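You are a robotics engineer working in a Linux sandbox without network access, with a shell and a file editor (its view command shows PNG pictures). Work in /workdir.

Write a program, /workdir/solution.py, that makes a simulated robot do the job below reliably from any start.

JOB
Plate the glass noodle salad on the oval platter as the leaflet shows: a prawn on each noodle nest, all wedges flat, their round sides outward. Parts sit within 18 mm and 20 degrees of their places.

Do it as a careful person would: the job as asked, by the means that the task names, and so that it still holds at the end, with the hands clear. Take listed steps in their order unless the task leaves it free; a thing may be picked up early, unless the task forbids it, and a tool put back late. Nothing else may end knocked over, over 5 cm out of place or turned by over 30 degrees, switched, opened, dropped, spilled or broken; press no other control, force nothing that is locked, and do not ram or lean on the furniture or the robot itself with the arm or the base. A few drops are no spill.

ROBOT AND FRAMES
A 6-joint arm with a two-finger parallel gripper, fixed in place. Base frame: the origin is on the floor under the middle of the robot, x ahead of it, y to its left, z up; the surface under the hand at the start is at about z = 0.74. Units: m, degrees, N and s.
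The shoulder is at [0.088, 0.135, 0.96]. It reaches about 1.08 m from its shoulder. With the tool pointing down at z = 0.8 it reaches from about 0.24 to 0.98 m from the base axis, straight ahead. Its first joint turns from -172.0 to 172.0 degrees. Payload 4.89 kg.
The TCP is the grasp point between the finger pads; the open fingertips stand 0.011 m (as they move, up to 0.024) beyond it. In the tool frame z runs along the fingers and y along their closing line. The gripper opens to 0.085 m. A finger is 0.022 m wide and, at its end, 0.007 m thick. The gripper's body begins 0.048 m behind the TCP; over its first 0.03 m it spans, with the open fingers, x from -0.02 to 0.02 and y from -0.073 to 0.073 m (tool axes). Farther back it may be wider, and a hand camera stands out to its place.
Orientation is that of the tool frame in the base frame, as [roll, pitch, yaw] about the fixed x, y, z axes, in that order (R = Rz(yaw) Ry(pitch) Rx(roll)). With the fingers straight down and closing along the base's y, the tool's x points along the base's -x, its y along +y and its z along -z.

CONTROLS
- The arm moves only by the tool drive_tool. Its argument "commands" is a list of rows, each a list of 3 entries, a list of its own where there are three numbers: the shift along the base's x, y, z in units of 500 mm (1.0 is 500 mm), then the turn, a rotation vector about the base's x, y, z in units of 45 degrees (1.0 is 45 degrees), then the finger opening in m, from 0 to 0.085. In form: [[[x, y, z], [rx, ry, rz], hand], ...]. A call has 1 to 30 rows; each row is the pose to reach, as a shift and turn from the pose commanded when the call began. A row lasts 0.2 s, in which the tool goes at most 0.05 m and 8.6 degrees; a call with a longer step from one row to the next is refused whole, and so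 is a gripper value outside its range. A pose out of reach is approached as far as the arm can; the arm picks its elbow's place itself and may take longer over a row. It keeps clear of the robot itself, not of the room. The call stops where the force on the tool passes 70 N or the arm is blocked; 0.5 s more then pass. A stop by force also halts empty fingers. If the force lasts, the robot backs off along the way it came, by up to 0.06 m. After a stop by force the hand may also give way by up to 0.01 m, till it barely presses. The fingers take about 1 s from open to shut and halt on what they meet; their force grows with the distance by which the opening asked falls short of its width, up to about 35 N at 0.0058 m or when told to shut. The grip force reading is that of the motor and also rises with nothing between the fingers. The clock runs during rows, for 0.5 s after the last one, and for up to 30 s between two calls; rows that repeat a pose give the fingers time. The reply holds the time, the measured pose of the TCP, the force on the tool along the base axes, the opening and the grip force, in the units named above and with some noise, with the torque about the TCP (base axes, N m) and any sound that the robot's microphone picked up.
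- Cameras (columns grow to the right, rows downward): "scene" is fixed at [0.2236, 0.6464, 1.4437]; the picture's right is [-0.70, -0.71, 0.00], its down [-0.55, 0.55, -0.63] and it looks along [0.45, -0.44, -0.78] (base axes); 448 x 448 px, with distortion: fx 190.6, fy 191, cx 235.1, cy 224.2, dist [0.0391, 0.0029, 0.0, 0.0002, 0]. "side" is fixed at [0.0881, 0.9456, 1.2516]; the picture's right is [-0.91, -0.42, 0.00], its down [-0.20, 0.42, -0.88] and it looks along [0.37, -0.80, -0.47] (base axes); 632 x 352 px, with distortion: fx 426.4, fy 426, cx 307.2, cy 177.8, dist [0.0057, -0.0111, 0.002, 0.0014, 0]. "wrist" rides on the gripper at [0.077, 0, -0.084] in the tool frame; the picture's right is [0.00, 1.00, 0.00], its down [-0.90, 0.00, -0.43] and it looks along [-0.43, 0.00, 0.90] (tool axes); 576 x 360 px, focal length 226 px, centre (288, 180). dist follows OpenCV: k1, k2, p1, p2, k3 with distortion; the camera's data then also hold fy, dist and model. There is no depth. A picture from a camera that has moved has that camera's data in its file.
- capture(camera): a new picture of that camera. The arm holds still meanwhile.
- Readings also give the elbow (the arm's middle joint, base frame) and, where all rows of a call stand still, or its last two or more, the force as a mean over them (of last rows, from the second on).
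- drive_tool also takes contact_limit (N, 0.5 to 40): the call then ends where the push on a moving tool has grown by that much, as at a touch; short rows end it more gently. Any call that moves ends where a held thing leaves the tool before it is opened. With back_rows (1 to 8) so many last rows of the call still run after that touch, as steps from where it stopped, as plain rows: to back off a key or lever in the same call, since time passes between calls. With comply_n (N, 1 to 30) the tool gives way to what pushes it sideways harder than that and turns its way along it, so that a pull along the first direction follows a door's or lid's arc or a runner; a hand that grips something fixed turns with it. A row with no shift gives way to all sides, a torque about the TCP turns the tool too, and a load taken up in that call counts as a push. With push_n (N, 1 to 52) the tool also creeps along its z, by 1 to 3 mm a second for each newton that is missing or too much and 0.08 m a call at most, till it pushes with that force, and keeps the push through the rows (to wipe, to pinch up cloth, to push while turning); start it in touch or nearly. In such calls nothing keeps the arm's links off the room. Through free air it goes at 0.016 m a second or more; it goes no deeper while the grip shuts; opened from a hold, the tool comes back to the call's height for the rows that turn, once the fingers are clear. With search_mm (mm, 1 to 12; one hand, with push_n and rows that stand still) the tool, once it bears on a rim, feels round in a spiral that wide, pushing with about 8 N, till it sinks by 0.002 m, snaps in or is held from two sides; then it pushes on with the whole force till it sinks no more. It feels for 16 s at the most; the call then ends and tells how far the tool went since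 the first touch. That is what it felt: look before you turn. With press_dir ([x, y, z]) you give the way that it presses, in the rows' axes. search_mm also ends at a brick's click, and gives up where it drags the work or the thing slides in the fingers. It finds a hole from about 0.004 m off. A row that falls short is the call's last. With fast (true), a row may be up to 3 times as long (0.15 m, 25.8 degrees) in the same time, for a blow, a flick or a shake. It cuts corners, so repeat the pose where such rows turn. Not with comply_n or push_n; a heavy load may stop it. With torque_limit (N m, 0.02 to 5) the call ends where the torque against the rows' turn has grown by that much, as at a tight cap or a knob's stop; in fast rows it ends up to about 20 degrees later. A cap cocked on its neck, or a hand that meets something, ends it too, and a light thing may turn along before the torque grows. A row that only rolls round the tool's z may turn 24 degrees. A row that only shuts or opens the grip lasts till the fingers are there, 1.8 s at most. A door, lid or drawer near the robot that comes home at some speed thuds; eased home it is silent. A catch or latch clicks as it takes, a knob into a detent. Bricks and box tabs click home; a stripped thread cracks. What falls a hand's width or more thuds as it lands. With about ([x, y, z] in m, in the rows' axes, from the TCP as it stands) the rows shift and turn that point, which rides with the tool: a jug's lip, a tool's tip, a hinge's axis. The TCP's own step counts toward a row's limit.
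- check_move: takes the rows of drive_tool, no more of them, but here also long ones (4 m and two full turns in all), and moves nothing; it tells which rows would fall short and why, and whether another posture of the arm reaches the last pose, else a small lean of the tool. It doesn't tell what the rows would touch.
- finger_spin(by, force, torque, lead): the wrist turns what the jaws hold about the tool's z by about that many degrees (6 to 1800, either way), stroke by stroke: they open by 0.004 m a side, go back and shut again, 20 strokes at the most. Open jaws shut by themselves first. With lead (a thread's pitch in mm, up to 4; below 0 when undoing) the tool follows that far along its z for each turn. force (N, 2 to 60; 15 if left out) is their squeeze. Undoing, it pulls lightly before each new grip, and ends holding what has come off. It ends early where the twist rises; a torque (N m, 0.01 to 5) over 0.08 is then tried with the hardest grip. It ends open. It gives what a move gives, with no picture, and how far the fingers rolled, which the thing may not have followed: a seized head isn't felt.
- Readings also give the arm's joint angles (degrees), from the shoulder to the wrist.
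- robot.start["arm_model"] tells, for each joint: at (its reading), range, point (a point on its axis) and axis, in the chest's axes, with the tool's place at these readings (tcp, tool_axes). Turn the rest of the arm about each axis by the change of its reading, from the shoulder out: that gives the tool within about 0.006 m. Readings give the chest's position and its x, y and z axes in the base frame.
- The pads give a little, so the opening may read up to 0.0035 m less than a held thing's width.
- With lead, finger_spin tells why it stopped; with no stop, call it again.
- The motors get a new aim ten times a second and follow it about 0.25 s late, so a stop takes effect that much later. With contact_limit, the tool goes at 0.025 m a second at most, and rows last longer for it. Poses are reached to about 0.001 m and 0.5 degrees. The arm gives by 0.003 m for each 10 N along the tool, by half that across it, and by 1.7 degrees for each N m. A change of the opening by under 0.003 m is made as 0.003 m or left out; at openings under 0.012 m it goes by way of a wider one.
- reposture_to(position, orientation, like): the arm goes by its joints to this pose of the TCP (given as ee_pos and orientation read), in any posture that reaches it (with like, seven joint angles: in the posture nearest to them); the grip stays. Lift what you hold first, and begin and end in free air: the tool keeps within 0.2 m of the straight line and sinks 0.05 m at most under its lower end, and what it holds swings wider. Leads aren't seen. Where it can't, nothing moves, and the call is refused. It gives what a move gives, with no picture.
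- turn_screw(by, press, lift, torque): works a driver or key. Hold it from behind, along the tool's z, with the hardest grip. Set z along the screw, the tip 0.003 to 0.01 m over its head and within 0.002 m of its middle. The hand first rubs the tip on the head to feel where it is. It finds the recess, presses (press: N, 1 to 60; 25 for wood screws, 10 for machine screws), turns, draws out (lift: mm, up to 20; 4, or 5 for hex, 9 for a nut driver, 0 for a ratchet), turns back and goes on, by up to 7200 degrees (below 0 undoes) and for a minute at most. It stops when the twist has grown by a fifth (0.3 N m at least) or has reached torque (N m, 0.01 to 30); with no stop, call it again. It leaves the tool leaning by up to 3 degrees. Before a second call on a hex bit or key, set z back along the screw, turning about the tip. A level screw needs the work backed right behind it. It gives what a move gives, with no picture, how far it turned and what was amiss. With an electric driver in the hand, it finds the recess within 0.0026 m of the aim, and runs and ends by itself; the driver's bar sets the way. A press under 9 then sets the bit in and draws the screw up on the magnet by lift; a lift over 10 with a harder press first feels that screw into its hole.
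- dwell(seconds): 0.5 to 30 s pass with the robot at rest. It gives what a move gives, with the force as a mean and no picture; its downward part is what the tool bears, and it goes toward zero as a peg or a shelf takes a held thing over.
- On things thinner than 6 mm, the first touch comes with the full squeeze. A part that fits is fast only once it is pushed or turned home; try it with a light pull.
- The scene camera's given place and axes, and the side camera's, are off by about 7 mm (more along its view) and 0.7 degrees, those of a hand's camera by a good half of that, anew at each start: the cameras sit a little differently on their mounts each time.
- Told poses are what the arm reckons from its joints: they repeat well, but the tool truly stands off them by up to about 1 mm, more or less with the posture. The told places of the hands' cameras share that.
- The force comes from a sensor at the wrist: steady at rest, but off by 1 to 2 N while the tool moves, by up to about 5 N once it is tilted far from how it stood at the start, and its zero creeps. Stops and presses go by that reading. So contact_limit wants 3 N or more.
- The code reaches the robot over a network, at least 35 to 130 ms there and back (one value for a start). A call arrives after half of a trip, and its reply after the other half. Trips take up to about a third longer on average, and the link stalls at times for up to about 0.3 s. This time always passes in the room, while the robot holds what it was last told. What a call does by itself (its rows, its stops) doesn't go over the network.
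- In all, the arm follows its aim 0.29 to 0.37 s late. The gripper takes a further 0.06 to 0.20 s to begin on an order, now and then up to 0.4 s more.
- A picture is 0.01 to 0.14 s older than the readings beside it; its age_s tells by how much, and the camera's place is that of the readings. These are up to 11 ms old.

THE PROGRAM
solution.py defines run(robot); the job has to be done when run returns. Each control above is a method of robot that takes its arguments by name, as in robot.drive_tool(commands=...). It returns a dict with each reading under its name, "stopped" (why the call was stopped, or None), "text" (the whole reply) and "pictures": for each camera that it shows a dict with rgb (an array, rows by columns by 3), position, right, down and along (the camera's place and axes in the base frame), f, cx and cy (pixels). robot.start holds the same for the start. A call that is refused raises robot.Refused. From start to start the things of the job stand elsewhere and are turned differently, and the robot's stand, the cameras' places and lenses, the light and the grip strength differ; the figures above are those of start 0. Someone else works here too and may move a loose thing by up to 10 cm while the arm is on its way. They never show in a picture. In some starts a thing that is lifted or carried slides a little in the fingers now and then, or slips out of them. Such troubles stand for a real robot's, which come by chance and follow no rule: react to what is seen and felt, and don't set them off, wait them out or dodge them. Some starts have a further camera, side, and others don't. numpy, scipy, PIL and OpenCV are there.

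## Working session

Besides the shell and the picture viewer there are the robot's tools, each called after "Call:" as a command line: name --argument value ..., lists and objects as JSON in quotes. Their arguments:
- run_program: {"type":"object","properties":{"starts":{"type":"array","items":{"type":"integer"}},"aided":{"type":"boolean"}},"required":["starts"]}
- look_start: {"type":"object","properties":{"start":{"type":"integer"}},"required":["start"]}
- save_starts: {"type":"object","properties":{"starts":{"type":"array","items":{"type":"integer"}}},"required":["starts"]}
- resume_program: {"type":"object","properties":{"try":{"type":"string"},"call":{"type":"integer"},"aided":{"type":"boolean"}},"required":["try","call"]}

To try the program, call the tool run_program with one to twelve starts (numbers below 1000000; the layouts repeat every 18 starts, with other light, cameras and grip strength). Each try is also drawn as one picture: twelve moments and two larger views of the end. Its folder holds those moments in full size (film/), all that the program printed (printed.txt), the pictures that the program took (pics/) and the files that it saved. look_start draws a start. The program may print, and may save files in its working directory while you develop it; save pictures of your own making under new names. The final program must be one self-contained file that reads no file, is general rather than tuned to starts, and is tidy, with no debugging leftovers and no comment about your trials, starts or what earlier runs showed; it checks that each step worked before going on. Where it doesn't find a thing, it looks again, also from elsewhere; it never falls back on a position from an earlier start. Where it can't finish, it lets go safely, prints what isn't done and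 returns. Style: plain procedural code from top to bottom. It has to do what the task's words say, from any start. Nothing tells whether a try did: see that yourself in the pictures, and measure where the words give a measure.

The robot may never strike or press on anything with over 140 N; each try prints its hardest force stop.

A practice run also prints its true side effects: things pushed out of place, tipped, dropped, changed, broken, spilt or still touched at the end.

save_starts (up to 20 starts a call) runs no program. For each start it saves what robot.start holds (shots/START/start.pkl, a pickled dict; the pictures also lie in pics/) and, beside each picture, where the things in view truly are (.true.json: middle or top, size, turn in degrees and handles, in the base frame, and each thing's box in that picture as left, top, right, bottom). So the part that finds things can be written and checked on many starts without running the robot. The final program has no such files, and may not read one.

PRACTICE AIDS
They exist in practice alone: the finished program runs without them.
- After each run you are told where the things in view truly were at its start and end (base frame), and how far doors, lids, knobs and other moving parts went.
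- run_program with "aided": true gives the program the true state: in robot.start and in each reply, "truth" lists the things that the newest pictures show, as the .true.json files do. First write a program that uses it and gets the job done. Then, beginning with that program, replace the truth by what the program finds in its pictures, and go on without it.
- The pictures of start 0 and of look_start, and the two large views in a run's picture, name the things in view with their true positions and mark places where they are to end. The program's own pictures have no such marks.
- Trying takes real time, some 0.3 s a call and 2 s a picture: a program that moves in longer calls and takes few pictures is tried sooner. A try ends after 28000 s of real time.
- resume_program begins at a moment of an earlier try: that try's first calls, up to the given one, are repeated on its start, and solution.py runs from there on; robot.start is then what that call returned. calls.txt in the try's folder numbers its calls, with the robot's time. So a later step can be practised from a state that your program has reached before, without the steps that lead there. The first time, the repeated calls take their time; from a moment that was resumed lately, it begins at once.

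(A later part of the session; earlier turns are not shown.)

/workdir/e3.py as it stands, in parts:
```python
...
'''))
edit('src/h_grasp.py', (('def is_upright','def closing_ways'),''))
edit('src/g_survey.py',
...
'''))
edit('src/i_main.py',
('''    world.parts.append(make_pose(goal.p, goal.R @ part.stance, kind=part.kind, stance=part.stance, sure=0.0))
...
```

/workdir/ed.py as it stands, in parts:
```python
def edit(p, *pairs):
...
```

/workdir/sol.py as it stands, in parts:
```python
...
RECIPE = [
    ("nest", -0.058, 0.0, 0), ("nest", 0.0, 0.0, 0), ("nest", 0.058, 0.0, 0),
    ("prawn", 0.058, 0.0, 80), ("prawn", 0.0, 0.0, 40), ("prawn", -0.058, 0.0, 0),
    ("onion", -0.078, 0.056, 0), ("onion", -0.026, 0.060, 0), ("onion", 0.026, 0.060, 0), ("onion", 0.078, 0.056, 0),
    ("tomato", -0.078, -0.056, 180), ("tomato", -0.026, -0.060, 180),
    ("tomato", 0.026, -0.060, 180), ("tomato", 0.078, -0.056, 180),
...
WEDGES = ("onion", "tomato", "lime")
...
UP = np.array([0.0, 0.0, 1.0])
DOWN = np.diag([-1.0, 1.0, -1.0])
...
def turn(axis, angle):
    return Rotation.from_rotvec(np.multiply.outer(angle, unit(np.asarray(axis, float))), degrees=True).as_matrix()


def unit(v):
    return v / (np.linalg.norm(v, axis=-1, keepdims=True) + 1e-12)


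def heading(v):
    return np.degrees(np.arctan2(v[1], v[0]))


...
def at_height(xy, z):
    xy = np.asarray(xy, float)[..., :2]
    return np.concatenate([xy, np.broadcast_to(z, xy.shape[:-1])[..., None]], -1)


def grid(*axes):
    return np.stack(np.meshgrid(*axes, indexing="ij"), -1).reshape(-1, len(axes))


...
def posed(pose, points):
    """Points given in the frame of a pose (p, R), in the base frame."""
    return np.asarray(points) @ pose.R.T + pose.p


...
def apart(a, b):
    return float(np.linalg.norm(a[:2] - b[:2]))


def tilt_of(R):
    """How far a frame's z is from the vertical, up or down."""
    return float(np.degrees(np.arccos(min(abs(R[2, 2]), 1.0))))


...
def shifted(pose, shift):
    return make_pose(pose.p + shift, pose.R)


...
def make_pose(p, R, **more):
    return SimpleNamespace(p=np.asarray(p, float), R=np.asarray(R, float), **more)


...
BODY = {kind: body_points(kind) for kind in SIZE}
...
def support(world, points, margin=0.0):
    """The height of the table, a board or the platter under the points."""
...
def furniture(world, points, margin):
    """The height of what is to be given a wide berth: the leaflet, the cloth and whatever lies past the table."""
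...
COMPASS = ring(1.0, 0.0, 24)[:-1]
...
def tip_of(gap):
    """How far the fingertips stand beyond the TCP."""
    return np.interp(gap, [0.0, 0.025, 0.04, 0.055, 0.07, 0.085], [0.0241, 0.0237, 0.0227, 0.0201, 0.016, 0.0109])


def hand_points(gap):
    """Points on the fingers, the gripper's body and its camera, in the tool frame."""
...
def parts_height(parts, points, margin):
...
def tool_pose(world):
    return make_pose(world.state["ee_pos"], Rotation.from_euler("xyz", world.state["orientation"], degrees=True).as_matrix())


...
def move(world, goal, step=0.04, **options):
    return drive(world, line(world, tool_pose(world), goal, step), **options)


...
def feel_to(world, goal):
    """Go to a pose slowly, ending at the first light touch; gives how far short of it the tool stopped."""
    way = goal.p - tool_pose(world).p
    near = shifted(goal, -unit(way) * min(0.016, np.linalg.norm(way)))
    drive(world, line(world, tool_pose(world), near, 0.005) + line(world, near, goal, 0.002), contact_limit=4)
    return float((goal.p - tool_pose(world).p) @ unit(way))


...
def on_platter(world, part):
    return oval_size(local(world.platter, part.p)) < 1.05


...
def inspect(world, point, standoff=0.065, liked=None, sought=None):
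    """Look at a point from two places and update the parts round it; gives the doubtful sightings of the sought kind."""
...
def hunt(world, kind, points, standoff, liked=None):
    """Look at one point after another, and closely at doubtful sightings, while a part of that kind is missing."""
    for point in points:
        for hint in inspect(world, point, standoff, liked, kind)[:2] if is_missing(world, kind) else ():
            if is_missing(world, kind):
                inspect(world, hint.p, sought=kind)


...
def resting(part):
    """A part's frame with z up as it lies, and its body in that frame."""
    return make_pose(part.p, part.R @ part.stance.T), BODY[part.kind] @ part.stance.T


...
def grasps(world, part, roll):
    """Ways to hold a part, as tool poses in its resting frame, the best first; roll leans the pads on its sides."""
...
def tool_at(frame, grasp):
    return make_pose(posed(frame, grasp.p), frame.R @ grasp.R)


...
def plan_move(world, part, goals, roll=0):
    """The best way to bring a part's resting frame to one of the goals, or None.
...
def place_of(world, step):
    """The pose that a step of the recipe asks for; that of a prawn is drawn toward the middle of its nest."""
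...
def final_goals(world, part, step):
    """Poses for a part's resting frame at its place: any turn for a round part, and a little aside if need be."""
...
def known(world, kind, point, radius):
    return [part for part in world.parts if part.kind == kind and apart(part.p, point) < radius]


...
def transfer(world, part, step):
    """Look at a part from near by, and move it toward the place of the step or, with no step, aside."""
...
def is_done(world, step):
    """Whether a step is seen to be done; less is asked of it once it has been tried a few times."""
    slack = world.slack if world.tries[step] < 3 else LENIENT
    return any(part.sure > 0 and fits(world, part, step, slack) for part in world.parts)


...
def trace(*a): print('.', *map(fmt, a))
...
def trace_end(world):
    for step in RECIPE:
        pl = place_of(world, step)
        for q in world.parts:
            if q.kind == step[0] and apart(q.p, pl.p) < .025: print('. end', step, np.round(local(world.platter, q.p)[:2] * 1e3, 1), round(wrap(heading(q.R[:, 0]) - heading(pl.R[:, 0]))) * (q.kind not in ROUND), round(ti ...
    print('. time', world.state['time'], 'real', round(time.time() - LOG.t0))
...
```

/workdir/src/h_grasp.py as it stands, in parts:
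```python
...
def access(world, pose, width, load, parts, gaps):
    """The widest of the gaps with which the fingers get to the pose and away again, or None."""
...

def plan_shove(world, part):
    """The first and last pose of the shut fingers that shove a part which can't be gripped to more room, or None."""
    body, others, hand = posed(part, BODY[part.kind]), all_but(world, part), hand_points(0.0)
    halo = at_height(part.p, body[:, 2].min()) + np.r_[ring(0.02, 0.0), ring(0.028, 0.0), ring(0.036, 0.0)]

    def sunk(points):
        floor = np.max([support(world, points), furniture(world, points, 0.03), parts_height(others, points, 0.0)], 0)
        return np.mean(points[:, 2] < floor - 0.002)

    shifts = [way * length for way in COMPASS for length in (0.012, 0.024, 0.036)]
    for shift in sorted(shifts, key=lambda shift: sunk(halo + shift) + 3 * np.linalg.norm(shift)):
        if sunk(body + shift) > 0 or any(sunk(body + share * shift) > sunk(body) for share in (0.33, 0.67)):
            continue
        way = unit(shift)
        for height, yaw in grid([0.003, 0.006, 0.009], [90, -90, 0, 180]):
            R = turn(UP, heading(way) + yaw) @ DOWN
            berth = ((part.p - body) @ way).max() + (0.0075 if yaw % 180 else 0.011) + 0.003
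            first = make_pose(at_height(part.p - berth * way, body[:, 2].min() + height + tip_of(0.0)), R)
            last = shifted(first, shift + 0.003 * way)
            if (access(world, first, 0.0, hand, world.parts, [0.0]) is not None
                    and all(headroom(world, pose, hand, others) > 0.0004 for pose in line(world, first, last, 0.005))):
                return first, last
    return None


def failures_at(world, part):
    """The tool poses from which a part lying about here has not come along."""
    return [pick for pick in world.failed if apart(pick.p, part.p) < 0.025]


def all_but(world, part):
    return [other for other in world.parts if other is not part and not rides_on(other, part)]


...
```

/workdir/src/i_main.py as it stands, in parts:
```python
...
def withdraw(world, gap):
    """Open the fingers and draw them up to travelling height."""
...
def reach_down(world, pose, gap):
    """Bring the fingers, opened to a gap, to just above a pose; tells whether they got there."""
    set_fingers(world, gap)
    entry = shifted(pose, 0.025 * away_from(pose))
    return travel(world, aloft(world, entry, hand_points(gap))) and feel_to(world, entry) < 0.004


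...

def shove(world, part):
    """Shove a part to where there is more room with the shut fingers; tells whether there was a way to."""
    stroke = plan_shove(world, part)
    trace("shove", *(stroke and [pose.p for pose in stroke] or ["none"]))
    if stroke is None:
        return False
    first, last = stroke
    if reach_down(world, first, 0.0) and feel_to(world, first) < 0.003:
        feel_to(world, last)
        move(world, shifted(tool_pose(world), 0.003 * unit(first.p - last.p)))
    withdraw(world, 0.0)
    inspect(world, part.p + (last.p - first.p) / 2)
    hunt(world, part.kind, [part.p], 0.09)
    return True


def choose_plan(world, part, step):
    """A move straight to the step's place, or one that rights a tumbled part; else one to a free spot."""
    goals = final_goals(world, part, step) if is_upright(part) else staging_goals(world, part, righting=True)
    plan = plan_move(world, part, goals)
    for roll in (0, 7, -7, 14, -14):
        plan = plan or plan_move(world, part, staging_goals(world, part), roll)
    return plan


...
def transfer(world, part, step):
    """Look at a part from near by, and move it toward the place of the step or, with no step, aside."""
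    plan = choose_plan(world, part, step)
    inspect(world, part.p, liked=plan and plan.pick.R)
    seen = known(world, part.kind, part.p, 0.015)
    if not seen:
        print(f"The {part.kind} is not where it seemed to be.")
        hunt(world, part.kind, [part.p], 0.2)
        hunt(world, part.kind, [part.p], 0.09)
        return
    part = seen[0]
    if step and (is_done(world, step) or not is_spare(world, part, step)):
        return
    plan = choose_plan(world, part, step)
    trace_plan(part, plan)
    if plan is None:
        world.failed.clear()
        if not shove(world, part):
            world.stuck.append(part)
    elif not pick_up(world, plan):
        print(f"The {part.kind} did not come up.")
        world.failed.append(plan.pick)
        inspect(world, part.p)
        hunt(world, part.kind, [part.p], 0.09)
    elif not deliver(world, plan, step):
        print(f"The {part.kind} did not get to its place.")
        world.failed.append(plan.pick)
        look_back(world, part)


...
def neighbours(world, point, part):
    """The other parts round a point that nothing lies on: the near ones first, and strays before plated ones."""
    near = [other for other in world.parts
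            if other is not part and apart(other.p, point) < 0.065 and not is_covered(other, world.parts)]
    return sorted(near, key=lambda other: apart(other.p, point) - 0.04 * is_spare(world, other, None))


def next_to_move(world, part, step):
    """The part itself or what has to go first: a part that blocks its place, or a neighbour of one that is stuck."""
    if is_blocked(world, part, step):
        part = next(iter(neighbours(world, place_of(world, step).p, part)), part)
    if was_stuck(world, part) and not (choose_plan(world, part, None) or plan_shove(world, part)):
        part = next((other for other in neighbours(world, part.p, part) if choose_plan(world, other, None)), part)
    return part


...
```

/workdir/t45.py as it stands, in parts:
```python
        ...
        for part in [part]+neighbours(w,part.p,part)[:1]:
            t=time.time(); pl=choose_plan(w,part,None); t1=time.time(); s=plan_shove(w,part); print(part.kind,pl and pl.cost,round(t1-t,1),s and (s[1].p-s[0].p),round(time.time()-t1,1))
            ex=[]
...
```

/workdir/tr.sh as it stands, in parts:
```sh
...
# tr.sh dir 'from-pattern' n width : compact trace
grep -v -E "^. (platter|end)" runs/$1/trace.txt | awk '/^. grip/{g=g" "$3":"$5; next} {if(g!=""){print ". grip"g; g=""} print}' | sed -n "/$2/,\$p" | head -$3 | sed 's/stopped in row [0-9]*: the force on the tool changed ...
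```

View /workdir/pics/a.png

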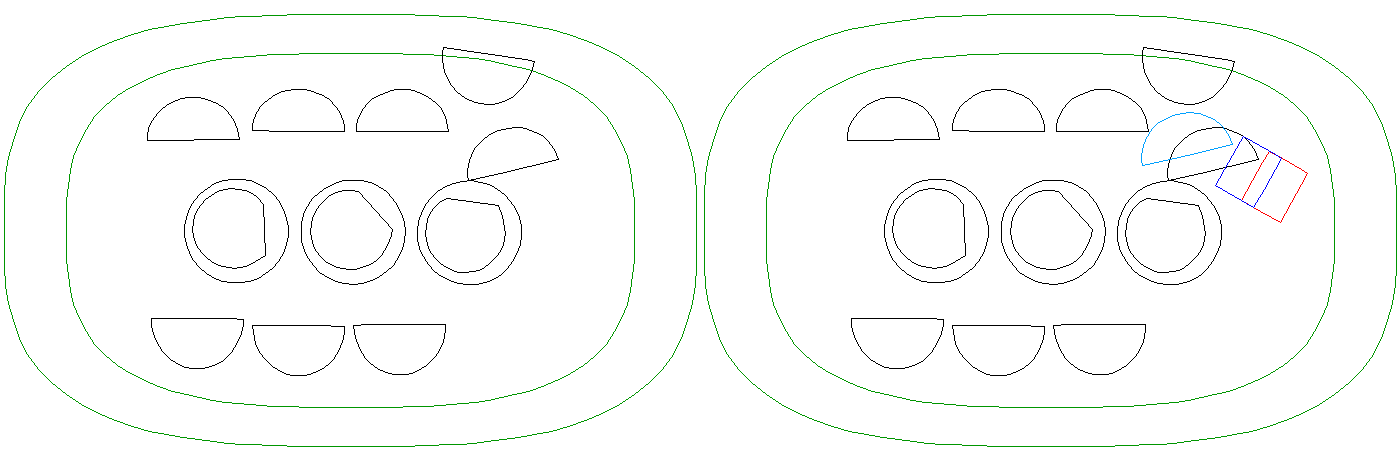

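```bash
cd /workdir && export OMP_NUM_THREADS=1 OPENBLAS_NUM_THREADS=1; python - <<'E'
from ed import edit
edit('src/h_grasp.py',
 (('def plan_shove','def failures_at'),'''def plan_drag(world, part):
    """The pose of the shut fingers on top of a hemmed-in part and the shift that gives it more room, or None."""
    body, others, hand = posed(part, BODY[part.kind]), all_but(world, part), hand_points(0.0)
    crown = body[body[:, 2] > body[:, 2].max() - 0.001].mean(0)
    halo = np.concatenate([body + reach * unit(at_height(body - part.p, 0.0)) for reach in (0.006, 0.012, 0.018)])

    def sunk(points):
        floors = [support(world, points), furniture(world, points, 0.03), parts_height(others, points, 0.0)]
        return np.mean(points[:, 2] < np.max(floors, axis=0) - 0.003)

    def crowding(shift):
        return sunk(halo + shift) + np.linalg.norm(shift)

    for shift in sorted((way * length for way in COMPASS for length in (0.01, 0.02, 0.03)), key=crowding):
        if crowding(shift) < sunk(halo) and all(sunk(body + share * shift) <= sunk(body) for share in (0.3, 0.6, 1.0)):
            for yaw in heading(part.p) + np.array([0, 30, -30, 60, -60, 90]):
                pose = make_pose(crown + tip_of(0.0) * UP, turn(UP, yaw) @ DOWN)
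                if all(access(world, shifted(pose, share * shift), 0.0, hand, others, [0.0]) is not None
                       for share in (0.0, 0.5, 1.0)):
                    return pose, shift
    return None


'''))
edit('src/i_main.py',
 (('def shove','def choose_plan'),'''def weight_on_tool(world):
    world.state = world.robot.dwell(seconds=0.5)
    return world.state["force"][2]


def drag(world, part):
    """Set the shut fingers lightly on a part and draw it to where there is more room; tells whether there is any."""
    stroke = plan_drag(world, part)
    trace("drag", *(stroke and [stroke[0].p, stroke[1]] or ["none"]))
    if stroke is None:
        return False
    pose, shift = stroke
    if reach_down(world, pose, 0.0) and feel_to(world, shifted(pose, 0.008 * UP)) < 0.002:
        unloaded = weight_on_tool(world)
        for _ in range(26):
            move(world, shifted(tool_pose(world), -0.0005 * UP))
            trace("press", (tool_pose(world).p - pose.p)[2] * 1e3, weight_on_tool(world) - unloaded)
            if weight_on_tool(world) > unloaded + 1.5:
                move(world, shifted(tool_pose(world), shift), 0.003)
                trace("dragged", (tool_pose(world).p - pose.p) * 1e3, world.state["force"], unloaded)
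                break
    withdraw(world, 0.0)
    inspect(world, part.p + shift / 2)
    hunt(world, part.kind, [part.p], 0.09)
    return True


def can_shift(world, part):
    return bool(choose_plan(world, part, None) or plan_drag(world, part))


'''),
 ('if not shove(world, part):','if not drag(world, part):'),
 ('''not (choose_plan(world, part, None) or plan_shove(world, part)):
        part = next((other for other in neighbours(world, part.p, part) if choose_plan(world, other, None)), part)''','''not can_shift(world, part):
        part = next((other for other in neighbours(world, part.p, part) if can_shift(world, other)), part)'''))
edit('t45.py',('s=plan_shove(w,part);','s=plan_drag(w,part); s=s and (s[0],shifted(s[0],s[1]));'))
E
./build.sh; python t45.py; cat exp/tumble.py exp/focus_lime.py
```

```text
tomato None 0.6 [-0.005      -0.00866025  0.        ] 0.1
onion None 1.0 [0.01931852 0.00517638 0.        ] 0.0

# ---- dev only: tumble some parts on purpose, then plate nests and prawns
def tumble(world, part, turns):
    global righting_turns
    inspect(world, part.p); hunt(world, part.kind, [part.p], .2); part = min(known(world, part.kind, part.p, 9), key=lambda q: apart(q.p, part.p))
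    keep = righting_turns; righting_turns = lambda part: turns
    plan = plan_move(world, part, staging_goals(world, part, True)); righting_turns = keep
    trace_plan(part, plan)
    if plan and pick_up(world, plan):
        deliver(world, plan, None); trace('TUMBLED', str([(t['name'], t['tilt']) for t in world.state['truth'] if t['tilt'] > 30]))
        return (known(world, part.kind, plan.goal.p, .05) + [None])[0]
_plate = plate
def plate(world):
    global RECIPE
    flat = lambda k: sorted([p for p in world.parts if p.kind == k and tilt_of(p.R) < 3], key=lambda p: abs(np.hypot(*p.p[:2]) - .6))
    a, b = flat('nest')[:2]
    tumble(world, a, [turn(ax, 91) for ax in COMPASS[::2]])
    b = tumble(world, b, [turn(ax, 88) for ax in COMPASS[::2]])
    tumble(world, flat('prawn')[0], [turn(ax, 104) for ax in COMPASS[::2]])
    RECIPE = RECIPE[:6]
    _plate(world)

# ---- dev only: handle just the awkward parts
FOCUS=[("lime",.739,.193)]
def plate(world):
    for kind,x,y in FOCUS:
        if not known(world,kind,np.array([x,y,0]),.012) or kind=='prawn': continue
        step=[s for s in RECIPE if s[0]==kind and not is_done(world,s)][-1]
        spare=[p for p in world.parts if p.kind==kind and apart(p.p,np.array([x,y]))>.012 and not on_platter(world,p)]
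        if kind=='onion' and int(world.mount[0]*1e6)%2 and x>.3:
            p=known(world,kind,np.array([x,y,0]),.012)[0]; world.failed+=2*[make_pose(p.p,p.R@DOWN)]; trace('forced lengthwise')
        for _ in range(5):
            mine=[p for p in world.parts if p.kind==kind and all(apart(p.p,q.p)>.01 for q in spare) and not is_plated(world,p,RECIPE)]
            if not mine: break
            trace('step',step,_,world.state['time']); transfer(world,mine[0],step)
    trace_end(world); RECIPE.clear()
```

View /workdir/pics/a.png

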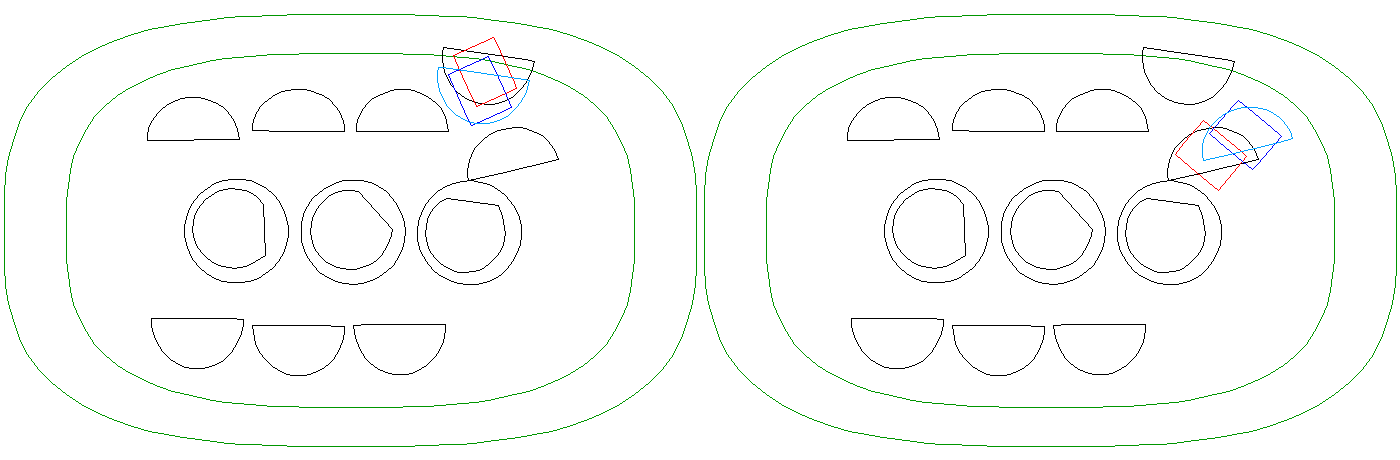

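```bash
cd /workdir && export OMP_NUM_THREADS=1 OPENBLAS_NUM_THREADS=1; python - <<'E'
from ed import edit
edit('src/h_grasp.py',
 (('def plan_drag','def failures_at'),'''def plan_drag(world, part):
    """The pose of the shut fingers on top of a hemmed-in part and a shift after which it can be gripped, or None."""
    frame, body, others = resting(part)[0], posed(part, BODY[part.kind]), all_but(world, part)
    crown = body[body[:, 2] > body[:, 2].max() - 0.001].mean(0)
    holds = grasps(world, part, 0)[:40]

    def sunk(points):
        floors = [support(world, points), furniture(world, points, 0.012), parts_height(others, points, 0.0)]
        return np.sum(points[:, 2] < np.max(floors, axis=0) - 0.003)

    def is_free(pose, gap):
        return access(world, pose, gap, hand_points(gap), others, [gap]) is not None

    for spare, length, angle in grid([0.02, 0.01], [0.015, 0.03, 0.045], np.arange(0, 360, 15)):
        shift = length * turn(UP, angle)[:, 0]
        if (all(sunk(body + share * shift) <= sunk(body) for share in (0.2, 0.4, 0.7, 1.0))
                and any(is_free(tool_at(shifted(frame, shift), hold), hold.width + spare) for hold in holds)):
            for yaw in heading(part.p) + np.array([0, 30, -30, 60, -60, 90]):
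                pose = make_pose(crown + tip_of(0.0) * UP, turn(UP, yaw) @ DOWN)
                if all(is_free(shifted(pose, share * shift), 0.0) for share in (0.0, 0.5, 1.0)):
                    return pose, shift
    return None


'''))
E
./build.sh; python t45.py
cat > exp/drag.py <<'E'

# ---- dev only: drag parts of each kind, then plate the wedges that lie awkwardly
def plate(world):
    for kind in ('tomato','onion','lime','prawn','nest'):
        part=min([p for p in world.parts if p.kind==kind and tilt_of(p.R)<3],key=lambda p:abs(np.hypot(*p.p[:2])-.6))
        if kind in ('tomato','nest'):
            step=[s for s in RECIPE if s[0]==kind][1]; transfer(world,part,step); part=known(world,kind,place_of(world,step).p,.02)[0]
        inspect(world,part.p); part=known(world,kind,part.p,.02)[0]; drag(world,part)
    hard=[p for p in world.parts if p.kind in WEDGES and not on_platter(world,p)]
    for p in hard:
        step=[s for s in RECIPE if s[0]==p.kind and not is_done(world,s)][0]
        pl=plan_move(world,p,final_goals(world,p,step))
        if pl is None or pl.cost>5.5:
            rest=[q for q in world.parts if q is not p and q.kind==p.kind]
            for k in range(5):
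                mine=[q for q in world.parts if q.kind==p.kind and all(apart(q.p,o.p)>.01 for o in rest)]
                if not mine or is_done(world,step): break
                trace('step',step,k,world.state['time']); transfer(world,mine[0],step)
    trace_end(world); RECIPE.clear()
E
cat sol.py exp/drag.py > solution.py
```

```text
tomato None 0.6 None 0.4
onion None 1.0 [0.03 0.   0.  ] 0.5
```

Call:
run_program --starts '[0,9,12]' --aided true

```text
start 0: the program ran to its end; ended at 604 s after 461 calls; force stops 0; side effects: none; picture: runs/018_start0/film.png
truly, at the start (base frame, m): oval platter middle [0.522, 0.136, 0.751], turned -90.0 degrees; glass noodle nest middle [0.342, 0.039, 0.753], turned 121.0 degrees; prawn middle [0.631, -0.082, 0.757], turned 17.0 degrees; glass noodle nest middle [0.459, -0.113, 0.763], turned 34.0 degrees; prawn middle [0.534, -0.198, 0.757], turned -6.0 degrees; glass noodle nest middle [0.687, -0.319, 0.753], turned -42.0 degrees; prawn middle [0.323, -0.123, 0.752], turned 87.0 degrees; tomato wedge middle [0.338, 0.253, 0.746], turned -136.0 degrees; onion wedge middle [0.381, 0.513, 0.756], turned -24.0 degrees; tomato wedge middle [0.472, 0.383, 0.756], turned 117.0 degrees; onion wedge middle [0.452, 0.47, 0.756], turned -90.0 degrees; tomato wedge middle [0.528, 0.38, 0.756], turned -73.0 degrees; onion wedge middle [0.531, 0.445, 0.756], turned -34.0 degrees; tomato wedge middle [0.341, 0.16, 0.746], turned 120.0 degrees; onion wedge middle [0.317, 0.492, 0.746], turned 104.0 degrees; lime wedge middle [0.528, -0.282, 0.756], turned -103.0 degrees
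truly, at the end (base frame, m): oval platter middle [0.522, 0.136, 0.751], turned -90.0 degrees; glass noodle nest middle [0.342, 0.039, 0.753], turned 121.0 degrees; prawn middle [0.631, -0.082, 0.757], turned 17.0 degrees; glass noodle nest middle [0.535, 0.136, 0.759], turned 35.0 degrees; prawn middle [0.543, -0.198, 0.757], turned -6.0 degrees; glass noodle nest middle [0.687, -0.319, 0.753], turned -42.0 degrees; prawn middle [0.323, -0.123, 0.752], turned 87.0 degrees; tomato wedge middle [0.338, 0.253, 0.746], turned -136.0 degrees; onion wedge middle [0.381, 0.513, 0.756], turned -24.0 degrees; tomato wedge middle [0.477, 0.163, 0.752], turned 90.0 degrees; onion wedge middle [0.452, 0.47, 0.756], turned -90.0 degrees; tomato wedge middle [0.528, 0.38, 0.756], turned -73.0 degrees; onion wedge middle [0.531, 0.445, 0.756], turned -34.0 degrees; tomato wedge middle [0.341, 0.16, 0.746], turned 120.0 degrees; onion wedge middle [0.305, 0.499, 0.746], turned 104.0 degrees; lime wedge middle [0.537, -0.282, 0.756], turned -103.0 degrees
. time 600.6 real 552
. time 603.8 real 553

start 9: the program ran to its end; ended at 858 s after 630 calls; force stops 0; side effects: none; picture: runs/018_start9/film.png
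truly, at the start (base frame, m): oval platter middle [0.373, 0.39, 0.751], turned -45.0 degrees; glass noodle nest middle [0.411, 0.127, 0.763], turned -126.0 degrees; prawn middle [0.689, 0.042, 0.747], turned 135.0 degrees; glass noodle nest middle [0.509, 0.184, 0.763], turned -62.0 degrees; prawn middle [0.569, 0.141, 0.757], turned -112.0 degrees; glass noodle nest middle [0.612, 0.239, 0.763], turned -83.0 degrees; prawn middle [0.535, -0.033, 0.757], turned -37.0 degrees; tomato wedge middle [0.125, 0.354, 0.746], turned -66.0 degrees; onion wedge middle [0.035, 0.517, 0.756], turned 176.0 degrees; tomato wedge middle [0.121, 0.518, 0.756], turned -62.0 degrees; onion wedge middle [0.058, 0.581, 0.756], turned -45.0 degrees; tomato wedge middle [0.175, 0.571, 0.756], turned -28.0 degrees; onion wedge middle [0.112, 0.635, 0.756], turned -62.0 degrees; tomato wedge middle [0.305, 0.637, 0.746], turned -73.0 degrees; onion wedge middle [0.009, 0.677, 0.746], turned 152.0 degrees; lime wedge middle [0.636, 0.092, 0.756], turned -62.0 degrees
truly, at the end (base frame, m): oval platter middle [0.373, 0.39, 0.751], turned -45.0 degrees; glass noodle nest middle [0.411, 0.127, 0.763], turned -126.0 degrees; prawn middle [0.689, 0.042, 0.747], turned 135.0 degrees; glass noodle nest middle [0.388, 0.39, 0.759], turned -61.0 degrees; prawn middle [0.583, 0.141, 0.757], turned -112.0 degrees; glass noodle nest middle [0.612, 0.239, 0.763], turned -83.0 degrees; prawn middle [0.535, -0.033, 0.757], turned -37.0 degrees; tomato wedge middle [0.62, -0.05, 0.746], turned -60.0 degrees; onion wedge middle [0.035, 0.517, 0.756], turned 176.0 degrees; tomato wedge middle [0.122, 0.518, 0.756], turned -62.0 degrees; onion wedge middle [0.072, 0.581, 0.756], turned -45.0 degrees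; tomato wedge middle [0.326, 0.365, 0.752], turned 136.0 degrees; onion wedge middle [0.112, 0.635, 0.756], turned -62.0 degrees; tomato wedge middle [0.279, 0.406, 0.752], turned 136.0 degrees; onion wedge middle [0.009, 0.677, 0.746], turned 152.0 degrees; lime wedge middle [0.651, 0.092, 0.756], turned -62.0 degrees
. time 852.9 real 777
. time 858.0 real 780

start 12: the program ran to its end; ended at 569 s after 449 calls; force stops 0; side effects: none; picture: runs/018_start12/film.png
truly, at the start (base frame, m): oval platter middle [0.354, 0.449, 0.751], turned -42.0 degrees; glass noodle nest middle [0.705, 0.121, 0.753], turned 2.0 degrees; prawn middle [0.747, 0.274, 0.747], turned -46.0 degrees; glass noodle nest middle [0.509, 0.255, 0.763], turned -62.0 degrees; prawn middle [0.562, 0.194, 0.757], turned -45.0 degrees; glass noodle nest middle [0.787, 0.189, 0.753], turned -25.0 degrees; prawn middle [0.502, 0.523, 0.747], turned 132.0 degrees; tomato wedge middle [0.063, 0.475, 0.755], turned -15.0 degrees; onion wedge middle [0.002, 0.639, 0.756], turned 111.0 degrees; tomato wedge middle [0.121, 0.588, 0.756], turned -62.0 degrees; onion wedge middle [0.058, 0.652, 0.756], turned -45.0 degrees; tomato wedge middle [0.147, 0.633, 0.756], turned -55.0 degrees; onion wedge middle [0.125, 0.684, 0.756], turned 52.0 degrees; tomato wedge middle [0.366, 0.841, 0.746], turned -58.0 degrees; onion wedge middle [-0.001, 0.518, 0.746], turned 134.0 degrees; lime wedge middle [0.636, 0.163, 0.756], turned -62.0 degrees
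truly, at the end (base frame, m): oval platter middle [0.354, 0.449, 0.751], turned -42.0 degrees; glass noodle nest middle [0.705, 0.121, 0.753], turned 2.0 degrees; prawn middle [0.747, 0.274, 0.747], turned -46.0 degrees; glass noodle nest middle [0.368, 0.451, 0.759], turned -59.0 degrees; prawn middle [0.577, 0.195, 0.757], turned -45.0 degrees; glass noodle nest middle [0.787, 0.189, 0.753], turned -25.0 degrees; prawn middle [0.502, 0.523, 0.747], turned 132.0 degrees; tomato wedge middle [0.063, 0.475, 0.755], turned -15.0 degrees; onion wedge middle [-0.001, 0.653, 0.756], turned 111.0 degrees; tomato wedge middle [0.302, 0.424, 0.752], turned 138.0 degrees; onion wedge middle [0.058, 0.652, 0.756], turned -45.0 degrees; tomato wedge middle [0.147, 0.633, 0.756], turned -55.0 degrees; onion wedge middle [0.125, 0.684, 0.756], turned 52.0 degrees; tomato wedge middle [0.366, 0.841, 0.746], turned -58.0 degrees; onion wedge middle [-0.001, 0.518, 0.746], turned 134.0 degrees; lime wedge middle [0.636, 0.163, 0.756], turned -62.0 degrees
. time 566.2 real 517
. time 569.2 real 518
```

```bash
cd /workdir; for s in 0 9 12; do echo "== $s"; grep -v -E "^. (platter|short|down|grip|stock|end|touch|calib|table|held|placed)" runs/018_start$s/trace.txt | awk '/^. press/{g=g" "$3":"$4; next} {if(g!=""){n=split(g,a," "); print ". press n="n, a[n-3],a[n-2],a[n-1],a[n]; g=""} print}' | sed 's/ entry.*snug/ snug/; s/ | .*//; s/ rel .* goal/ goal/' | cut -c1-130 | grep -v -E "^. look" | head -40; done
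```

```text
== 0
. plan tomato cost 1.3 width 0.0250 snug False lean 0 goal [0.4638, 0.1612, 0.753] 
. drag [0.4689, 0.1625, 0.7831] [0.015, 0.0, 0.0]
. press n=20 -0.1:-0.7 -0.6:0.6 -0.6:0.5 -0.9:2.0
. dragged [14.6003, 0.3744, -0.9] [-2.0, -0.4, 4.2] 0.8
. drag [0.321, 0.493, 0.7771] [-0.013, 0.0075, 0.0]
. press n=19 0.5:-0.1 -0.0:1.5 -0.3:1.4 -0.4:2.6
. dragged [-13.2546, 7.3898, -0.4] [1.4, -1.2, 2.1] 0.1
. drag [0.5262, -0.2822, 0.7871] [0.015, 0.0, 0.0]
. press n=17 1.3:-0.2 0.1:0.4 0.2:0.6 -0.4:1.7
. dragged [14.6463, 0.5584, -0.1] [-0.1, -0.6, 0.2] 0.1
. drag [0.5327, -0.1892, 0.7877] [0.015, 0.0, 0.0]
. press n=19 0.2451:-0.4 -0.5549:0.4 -0.5549:0.2 -0.7549:1.8
. dragged [14.8095, 0.397, -0.8549] [-1.6, -0.8, 3.4] 1.0
. plan nest cost 1.7 width 0.0518 snug False lean 0 goal [0.5238, 0.1353, 0.7595] 
. drag [0.5243, 0.1368, 0.7961] [0.015, 0.0, 0.0]
. press n=18 0.0:0.6 0.1:0.4 -0.5:2.1 -0.5:2.0
. dragged [14.8052, -0.6422, -0.6] [-0.8, -0.6, 1.4] -0.3
. time 600.6 real 552
. time 603.8 real 553
== 9
. plan tomato cost 1.3 width 0.0250 snug False lean 0 goal [0.3133, 0.3654, 0.7528] 
. drag [0.3165, 0.3679, 0.7829] [0.015, 0.0, 0.0]
. press n=19 0.9:-0.2 -0.1:1.1 -0.1:0.8 -0.5:2.1
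. dragged [14.318, 0.1973, -0.7] [-1.4, -1.1, 2.9] -0.2
. drag [0.0565, 0.5789, 0.7869] [0.015, 0.0, 0.0]
. press n=19 0.2:-0.8 0.3:-0.5 -0.3:0.7 -0.4:2.0
. dragged [14.3471, -0.2108, -0.3] [-1.2, -0.1, 1.9] 0.0
. drag [0.6344, 0.0906, 0.7869] [0.015, 0.0, 0.0]
. press n=17 1.1:-0.3 0.3:0.0 0.3:0.1 0.0:1.9
. dragged [14.3042, -0.0969, -0.1] [-1.2, -0.7, 1.6] -0.3
. drag [0.5803, 0.1412, 0.7875] [0.015, 0.0, 0.0]
. press n=19 0.1451:-0.1 -0.3549:0.4 -0.3549:2.8 -0.5549:2.9
. dragged [14.9214, -0.2384, -0.8549] [-1.6, -0.6, 2.9] -0.5
. plan nest cost 1.7 width 0.0518 snug False lean 0 goal [0.3737, 0.3903, 0.7593] 
. drag [0.3756, 0.3905, 0.7959] [0.015, 0.0, 0.0]
. press n=19 0.0:-0.6 -0.2:-0.4 -0.5:1.2 -0.6:2.0
. dragged [15.2933, 0.3821, -0.6] [-1.4, -0.6, 1.6] -0.2
. step ('tomato', -0.078, -0.056, 180) 0 593.9
. plan tomato cost 6.4 width 0.0250 snug True lean 0 goal [0.2788, 0.4046, 0.7528] 
. step ('tomato', -0.026, -0.06, 180) 0 643.2
. plan tomato cost 1.4 width 0.0250 snug False lean 0 goal [0.193, 0.6057, 0.7568] STAGE
. step ('tomato', -0.026, -0.06, 180) 1 687.8
. plan tomato cost 1.4 width 0.0250 snug False lean 0 goal [-0.051, 0.6152, 0.7468] STAGE
. step ('tomato', -0.026, -0.06, 180) 2 732.3
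. plan tomato cost 1.4 width 0.0250 snug False lean 0 goal [0.0652, 0.7324, 0.7468] STAGE
. step ('tomato', -0.026, -0.06, 180) 3 764.4
. plan tomato cost 1.4 width 0.0250 snug False lean 0 goal [0.2454, 0.7438, 0.7468] STAGE
. step ('tomato', -0.026, -0.06, 180) 4 803.4
. plan tomato cost 1.4 width 0.0250 snug False lean 0 goal [0.62, -0.0502, 0.7468] STAGE
. time 852.9 real 777
. time 858.0 real 780
== 12
. plan tomato cost 2.7 width 0.0250 snug False lean 0 goal [0.2941, 0.4229, 0.7526] 
. drag [0.2963, 0.428, 0.7827] [0.015, 0.0, 0.0]
. press n=16 1.1:0.0 0.1:0.2 0.1:-0.1 -0.4:1.8
. dragged [14.1617, 0.8399, -0.5] [-1.3, -0.3, 3.1] 0.2
. drag [0.0047, 0.6413, 0.7867] [-0.0039, 0.0145, 0.0]
. press n=17 0.6:-0.5 0.6:-0.4 0.2:0.5 -0.1:2.4
. dragged [-3.362, 13.6338, -0.2] [0.5, -2.3, 2.9] 0.3
. drag [0.5405, 0.0515, 0.7867] [0.015, 0.0, 0.0]
. press n=17 1.1:0.9 0.1:1.0 0.1:1.0 -0.3:2.8
. dragged [14.2933, 0.005, -0.4] [0.0, -1.0, 1.3] -0.3
. drag [0.5664, 0.2059, 0.7873] [0.015, 0.0, 0.0]
. press n=18 0.7451:0.7 -0.1549:0.8 -0.1549:1.4 -0.5549:2.7
. dragged [14.3864, 0.6115, -0.7549] [-0.8, -0.6, 2.5] -0.1
. plan nest cost 1.7 width 0.0518 snug False lean 0 goal [0.3535, 0.4503, 0.7591] 
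. drag [0.3548, 0.4529, 0.7957] [0.015, 0.0, 0.0]
. press n=18 0.0:-0.2 -0.1:-0.3 -0.5:1.5 -0.5:1.7
. dragged [14.2383, -0.0551, -0.5] [-1.5, -0.7, 2.2] 0.2
. time 566.2 real 517
. time 569.2 real 518
```

```bash
cd /workdir && ./build.sh
cat src/c_views.py; echo ------; grep -n "trace" src/[a-i]*.py | cut -c1-110; echo -----; awk 'length>120 && !/trace/{print FILENAME":"FNR": "$0}' src/[a-i]*.py; python -m pyflakes sol.py 2>&1 | head; which ruff flake8 pycodestyle
```

```text
# ---------------------------------------------------------------- pictures

def make_view(picture, mount=np.zeros(6)):
    """A picture with its camera; mount is the camera's shift and turn from where it is said to be."""
    axes = np.array([picture["right"], picture["down"], picture["along"]], float)
    return SimpleNamespace(
        picture=picture, at=np.array(picture["position"]) + mount[:3] @ axes,
        axes=Rotation.from_rotvec(mount[3:]).as_matrix() @ axes,
        focal=np.array([picture["f"], picture.get("fy", picture["f"])]),
        centre=np.array([picture["cx"], picture["cy"]]) - 0.5, dist=picture.get("dist"))


def project(view, points):
    local = (points - view.at) @ view.axes.T
    xy = local[..., :2] / np.maximum(local[..., 2:], 1e-3)
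    if view.dist is not None:
        k1, k2, p1, p2, k3 = view.dist
        r2 = np.minimum((xy ** 2).sum(-1, keepdims=True), 5)
        xy = xy * (1 + r2 * (k1 + r2 * (k2 + r2 * k3)) + 2 * (xy @ [[p2], [p1]])) + r2 * [p2, p1]
    return xy * view.focal + view.centre


def sample(image, pixels):
    table = np.clip(pixels, -9, 9999).astype(np.float32).reshape(-1, pixels.shape[-2], 2)
    values = [cv2.remap(image, table[k:k + 30000], None, cv2.INTER_LINEAR) for k in range(0, len(table), 30000)]
    return np.concatenate(values).reshape(pixels.shape[:-1] + image.shape[2:])


def log_colour(rgb):
    """Brightness, redness and yellowness, as logarithms of green, red over green and green over blue."""
    red, green, blue = np.moveaxis(np.log(np.asarray(rgb, np.float32) + 4), -1, 0)
    return np.stack([green, red - green, green - blue], -1)


def hue_of(colour):
    return np.degrees(np.arctan2(colour[..., 2], colour[..., 1])), np.hypot(colour[..., 1], colour[..., 2])


def within(value, low, high, soft):
    return np.clip(np.minimum(value - low, high - value) / soft + 1, 0, 1)


def clear_of_fingers(xy):
    """Whether rays of the hand camera (right and down over along) pass the open fingers."""
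    across, down = np.abs(xy[..., 0]), xy[..., 1]
    return (down < 0.10) | ((across < 0.24) & (down < 0.58)) | ((across > 0.70) & (down < 0.36))


def develop(view, white):
    """Add to a view of the hand camera its colours, the part free of the fingers, and its edges.

    An edge is kept as a vector of twice its normal's angle, so that its two sides count alike.
    """
    rgb = view.picture["rgb"].astype(np.float32)
    view.colour = log_colour(rgb) - np.float32(white)
    rays = (np.moveaxis(np.mgrid[:rgb.shape[0], :rgb.shape[1]][::-1], 0, -1) - view.centre) / view.focal
    view.free = clear_of_fingers(rays).astype(np.float32)
    smooth, level = cv2.GaussianBlur(rgb, (0, 0), 0.6), cv2.GaussianBlur(rgb, (0, 0), 4) + 6
    channels = np.float32([[0, 1, 0], [1.8, -1.8, 0], [0, 1.3, -1.3]])
    gx, gy = (cv2.transform(cv2.Scharr(smooth, -1, *order) / 32 / level, channels) for order in ((1, 0), (0, 1)))
    energy = (gx * gx + gy * gy).sum(-1)
    direction = np.dstack([(gx * gx - gy * gy).sum(-1), 2 * (gx * gy).sum(-1)]) * view.free[..., None]
    floor = max(0.025 ** 2, 3 * float(np.median(energy)))
    view.sharp = direction / (cv2.dilate(energy, np.ones((3, 3))) + floor)[..., None]
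    view.broad = direction / (energy + floor)[..., None]
    return view


def outline_in(view, model, p, R):
    """Pixels, doubled normals and weights of a model's outline in a view, for many poses at once."""
    eye = np.einsum("nji,nj->ni", R, view.at - p)[:, None]
    sight = eye - model[:, :3]
    facing = np.maximum((sight * model[:, 6:9]).sum(-1), (sight * model[:, 9:12]).sum(-1)) >= 0
    points = model[:, :3] + model[:, 12:13] * unit(np.cross(model[:, 3:6], sight))
    axes = R.transpose(0, 2, 1)
    pixels = project(view, points @ axes + p[:, None])
    step = unit(project(view, (points + 1e-4 * model[:, 3:6]) @ axes + p[:, None]) - pixels)
    normals = np.stack([step[..., 1] ** 2 - step[..., 0] ** 2, -2 * step[..., 0] * step[..., 1]], -1)
    weights = facing * model[:, 13]
    return pixels, normals * (weights / weights.sum(-1, keepdims=True))[..., None]


def outline_score(views, model, p, R):
    total = 0.0
    for view in views:
        pixels, normals = outline_in(view, model, p, R)
        total = total + (sample(view.sharp, pixels) * normals).sum((1, 2))
    return total / len(views)


def climb(score, spread, rounds=9, count=90):
    """The offsets from zero, of about the given spread, at which a score of many offsets is highest."""
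    random = np.random.default_rng(0)
    best, cover = np.zeros(len(spread)), np.eye(len(spread))
    for _ in range(rounds):
        tries = best + random.standard_normal((count, len(spread))) @ np.linalg.cholesky(cover).T
        tries[0] = best
        good = tries[np.argsort(-score(tries * spread))[:count // 7]]
        cover = 0.3 * cover + 0.7 * (good - best).T @ (good - best) / len(good)
        best = good.mean(0)
    return best * spread


def refine(views, model, pose, spread, rounds=9):
    """Fit a pose to the edges in the views; spread bounds the search in x, y, z and the turns about them."""
    def moved(offsets):
        return pose.p + offsets[:, :3], Rotation.from_rotvec(offsets[:, 3:], degrees=True).as_matrix() @ pose.R

    p, R = moved(climb(lambda d: outline_score(views, model, *moved(d)), np.array(spread, float), rounds)[None])
    return make_pose(p[0], R[0], score=float(outline_score(views, model, p, R)[0]))


def mosaic(views, points, feature, power=6):
    """A feature of the views at points in space, mostly from the nearest view, and the distance of that view."""
    total, weights, nearest = 0.0, 1e-9, np.inf
    for view in views:
        pixels = project(view, points)
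        distance = np.where(sample(view.free, pixels) > 0.99, np.linalg.norm(points - view.at, axis=-1), np.inf)
        weight = (0.4 / distance)[..., None] ** power
        total = total + weight * feature(view, pixels).reshape(points.shape[:-1] + (-1,))
        weights, nearest = weights + weight, np.minimum(nearest, distance)
    return (total / weights).astype(np.float32), nearest


def colour_at(view, pixels):
    return sample(view.colour, pixels)


def sheet(pose, xs, ys):
    """A raster of points in the xy plane of a pose."""
    return posed(pose, at_height(grid(xs, ys), 0.0)).reshape(len(xs), len(ys), 3)


def morph(image, operation, cells):
    disc = cv2.getStructuringElement(cv2.MORPH_ELLIPSE, (cells, cells))
    return cv2.morphologyEx(image.astype(np.float32), operation, disc)


------
src/f_arm.py:128:            trace("short", world.state["stopped"], world.state["ee_pos"], world.state["force"
src/g_survey.py:43:    trace("touch", world.state["ee_pos"], world.state["force"], world.state["stopped"])
src/g_survey.py:52:    trace("calibrated", world.platter.p, heading(world.platter.R[:, 0]), world.mount * 1e3,
src/g_survey.py:82:    trace_parts("stock", world.parts)
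src/g_survey.py:161:    trace_look(world, point, views, found)
src/g_survey.py:195:    trace("platter", (new.p - old.p) * 1e3, angle_between(new.R, old.R), agreeing)
src/i_main.py:24:        trace("grip", round(world.gap, 4), world.state["finger_gap"], [force])
src/i_main.py:43:        trace_held(world, plan, None)
src/i_main.py:49:    trace_held(world, plan, shape_fit(views, kind, seen))
src/i_main.py:87:    trace("down", world.state["stopped"], (tool_pose(world).p - plan.pick.p) * 1e3, world.sta
src/i_main.py:121:    trace("placed", (tool_pose(world).p - pose.p) * 1e3, world.state["stopped"], world.state
src/i_main.py:143:    trace("drag", *(stroke and [stroke[0].p, stroke[1]] or ["none"]))
src/i_main.py:151:            trace("press", (tool_pose(world).p - pose.p)[2] * 1e3, weight_on_tool(world) - u
src/i_main.py:154:                trace("dragged", (tool_pose(world).p - pose.p) * 1e3, world.state["force"], 
src/i_main.py:212:    trace_plan(part, plan)
src/i_main.py:311:    trace("step", step, world.tries[step], world.state["time"])
src/i_main.py:351:    trace_start(world)
src/i_main.py:355:    trace_world(world)
src/i_main.py:358:    trace_end(world)
-----
src/b_shapes.py:37:         return np.concatenate([curve(ring(radii[0], -top), faces=(-UP, None)), curve(ring(radii[-1], top), faces=(UP, None)),
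src/b_shapes.py:49:         ends = [((0.0155, 0.0045), (0.009, 0.0029)), ((0.009, 0.0029), (0.0035, 0.005)), ((0.0098, -0.0072), (0.0156, -0.0132))]
src/b_shapes.py:54:     edges = [curve(wedge_rim(kind, top, inset), faces=(UP, None)), curve(wedge_rim(kind, -top), faces=(-UP, None), weight=minor)]
src/b_shapes.py:57:         edges.append(curve(axis + [side * length / 2, 0, 0], faces=([0, -1, 0], [side, 0, 0]), weight=minor if tumbled else 0.1))
src/d_room.py:129:     world.leaflet = refine(views or world.views, model, foot, [0.005, 0.005, 0, 0, 0, 1.5]) if foot.score > 0.4 else None
src/e_parts.py:57:     cue = cv2.GaussianBlur(morph(cue, cv2.MORPH_TOPHAT, 33 if kind in ROUND else 19), (0, 0), 3 if kind in WEDGES else 5)
src/f_arm.py:18:         return [[x, side * (gap / 2 + out), tip_of(gap) - back] for x in xs for out, back in profile for side in (-1, 1)]
src/f_arm.py:70:     return make_pose(world.state["ee_pos"], Rotation.from_euler("xyz", world.state["orientation"], degrees=True).as_matrix())
src/f_arm.py:87:                       turn(UP, yaw0 + s * (yaw1 - yaw0)) @ Rotation.from_rotvec(lean0 + s * (lean1 - lean0)).as_matrix() @ DOWN)
src/f_arm.py:127:         if world.state["stopped"] or np.linalg.norm(here.p - some[-1].p) > 0.006 or angle_between(here.R, some[-1].R) > 3:
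src/g_survey.py:31:     """Measure the platter, the hand camera's mount and the rim's white by pictures all round and a touch on the leaf."""
src/g_survey.py:63:             poses = [camera_over(spot * [pull, pull, 1], spot[2] + HIGH, yaw) for pull in (1, 0.92, 0.84) for yaw in yaws]
src/g_survey.py:75:     """Replace what is known of the parts that lie about by the surest that the views show; gives the other sightings."""
src/g_survey.py:114:         pair = [make_pose(point - R @ offset, R) for offset in ([0.04 + 0.3 * distance, 0, distance + 0.01], [0, 0, distance])]
src/g_survey.py:165:         better = in_view(part, all) and not is_covered(part, found) and (part.sure > SURE or apart(part.p, point) < DIRECT)
src/g_survey.py:172:     """Look at a point from two places and update the parts round it; gives the doubtful sightings of the sought kind."""
python3.13: No module named pyflakeswhich: no ruff in (/usr/local/sbin:/usr/local/bin:/usr/sbin:/usr/bin:/sbin:/bin)
which: no flake8 in (/usr/local/sbin:/usr/local/bin:/usr/sbin:/usr/bin:/sbin:/bin)
which: no pycodestyle in (/usr/local/sbin:/usr/local/bin:/usr/sbin:/usr/bin:/sbin:/bin)
```

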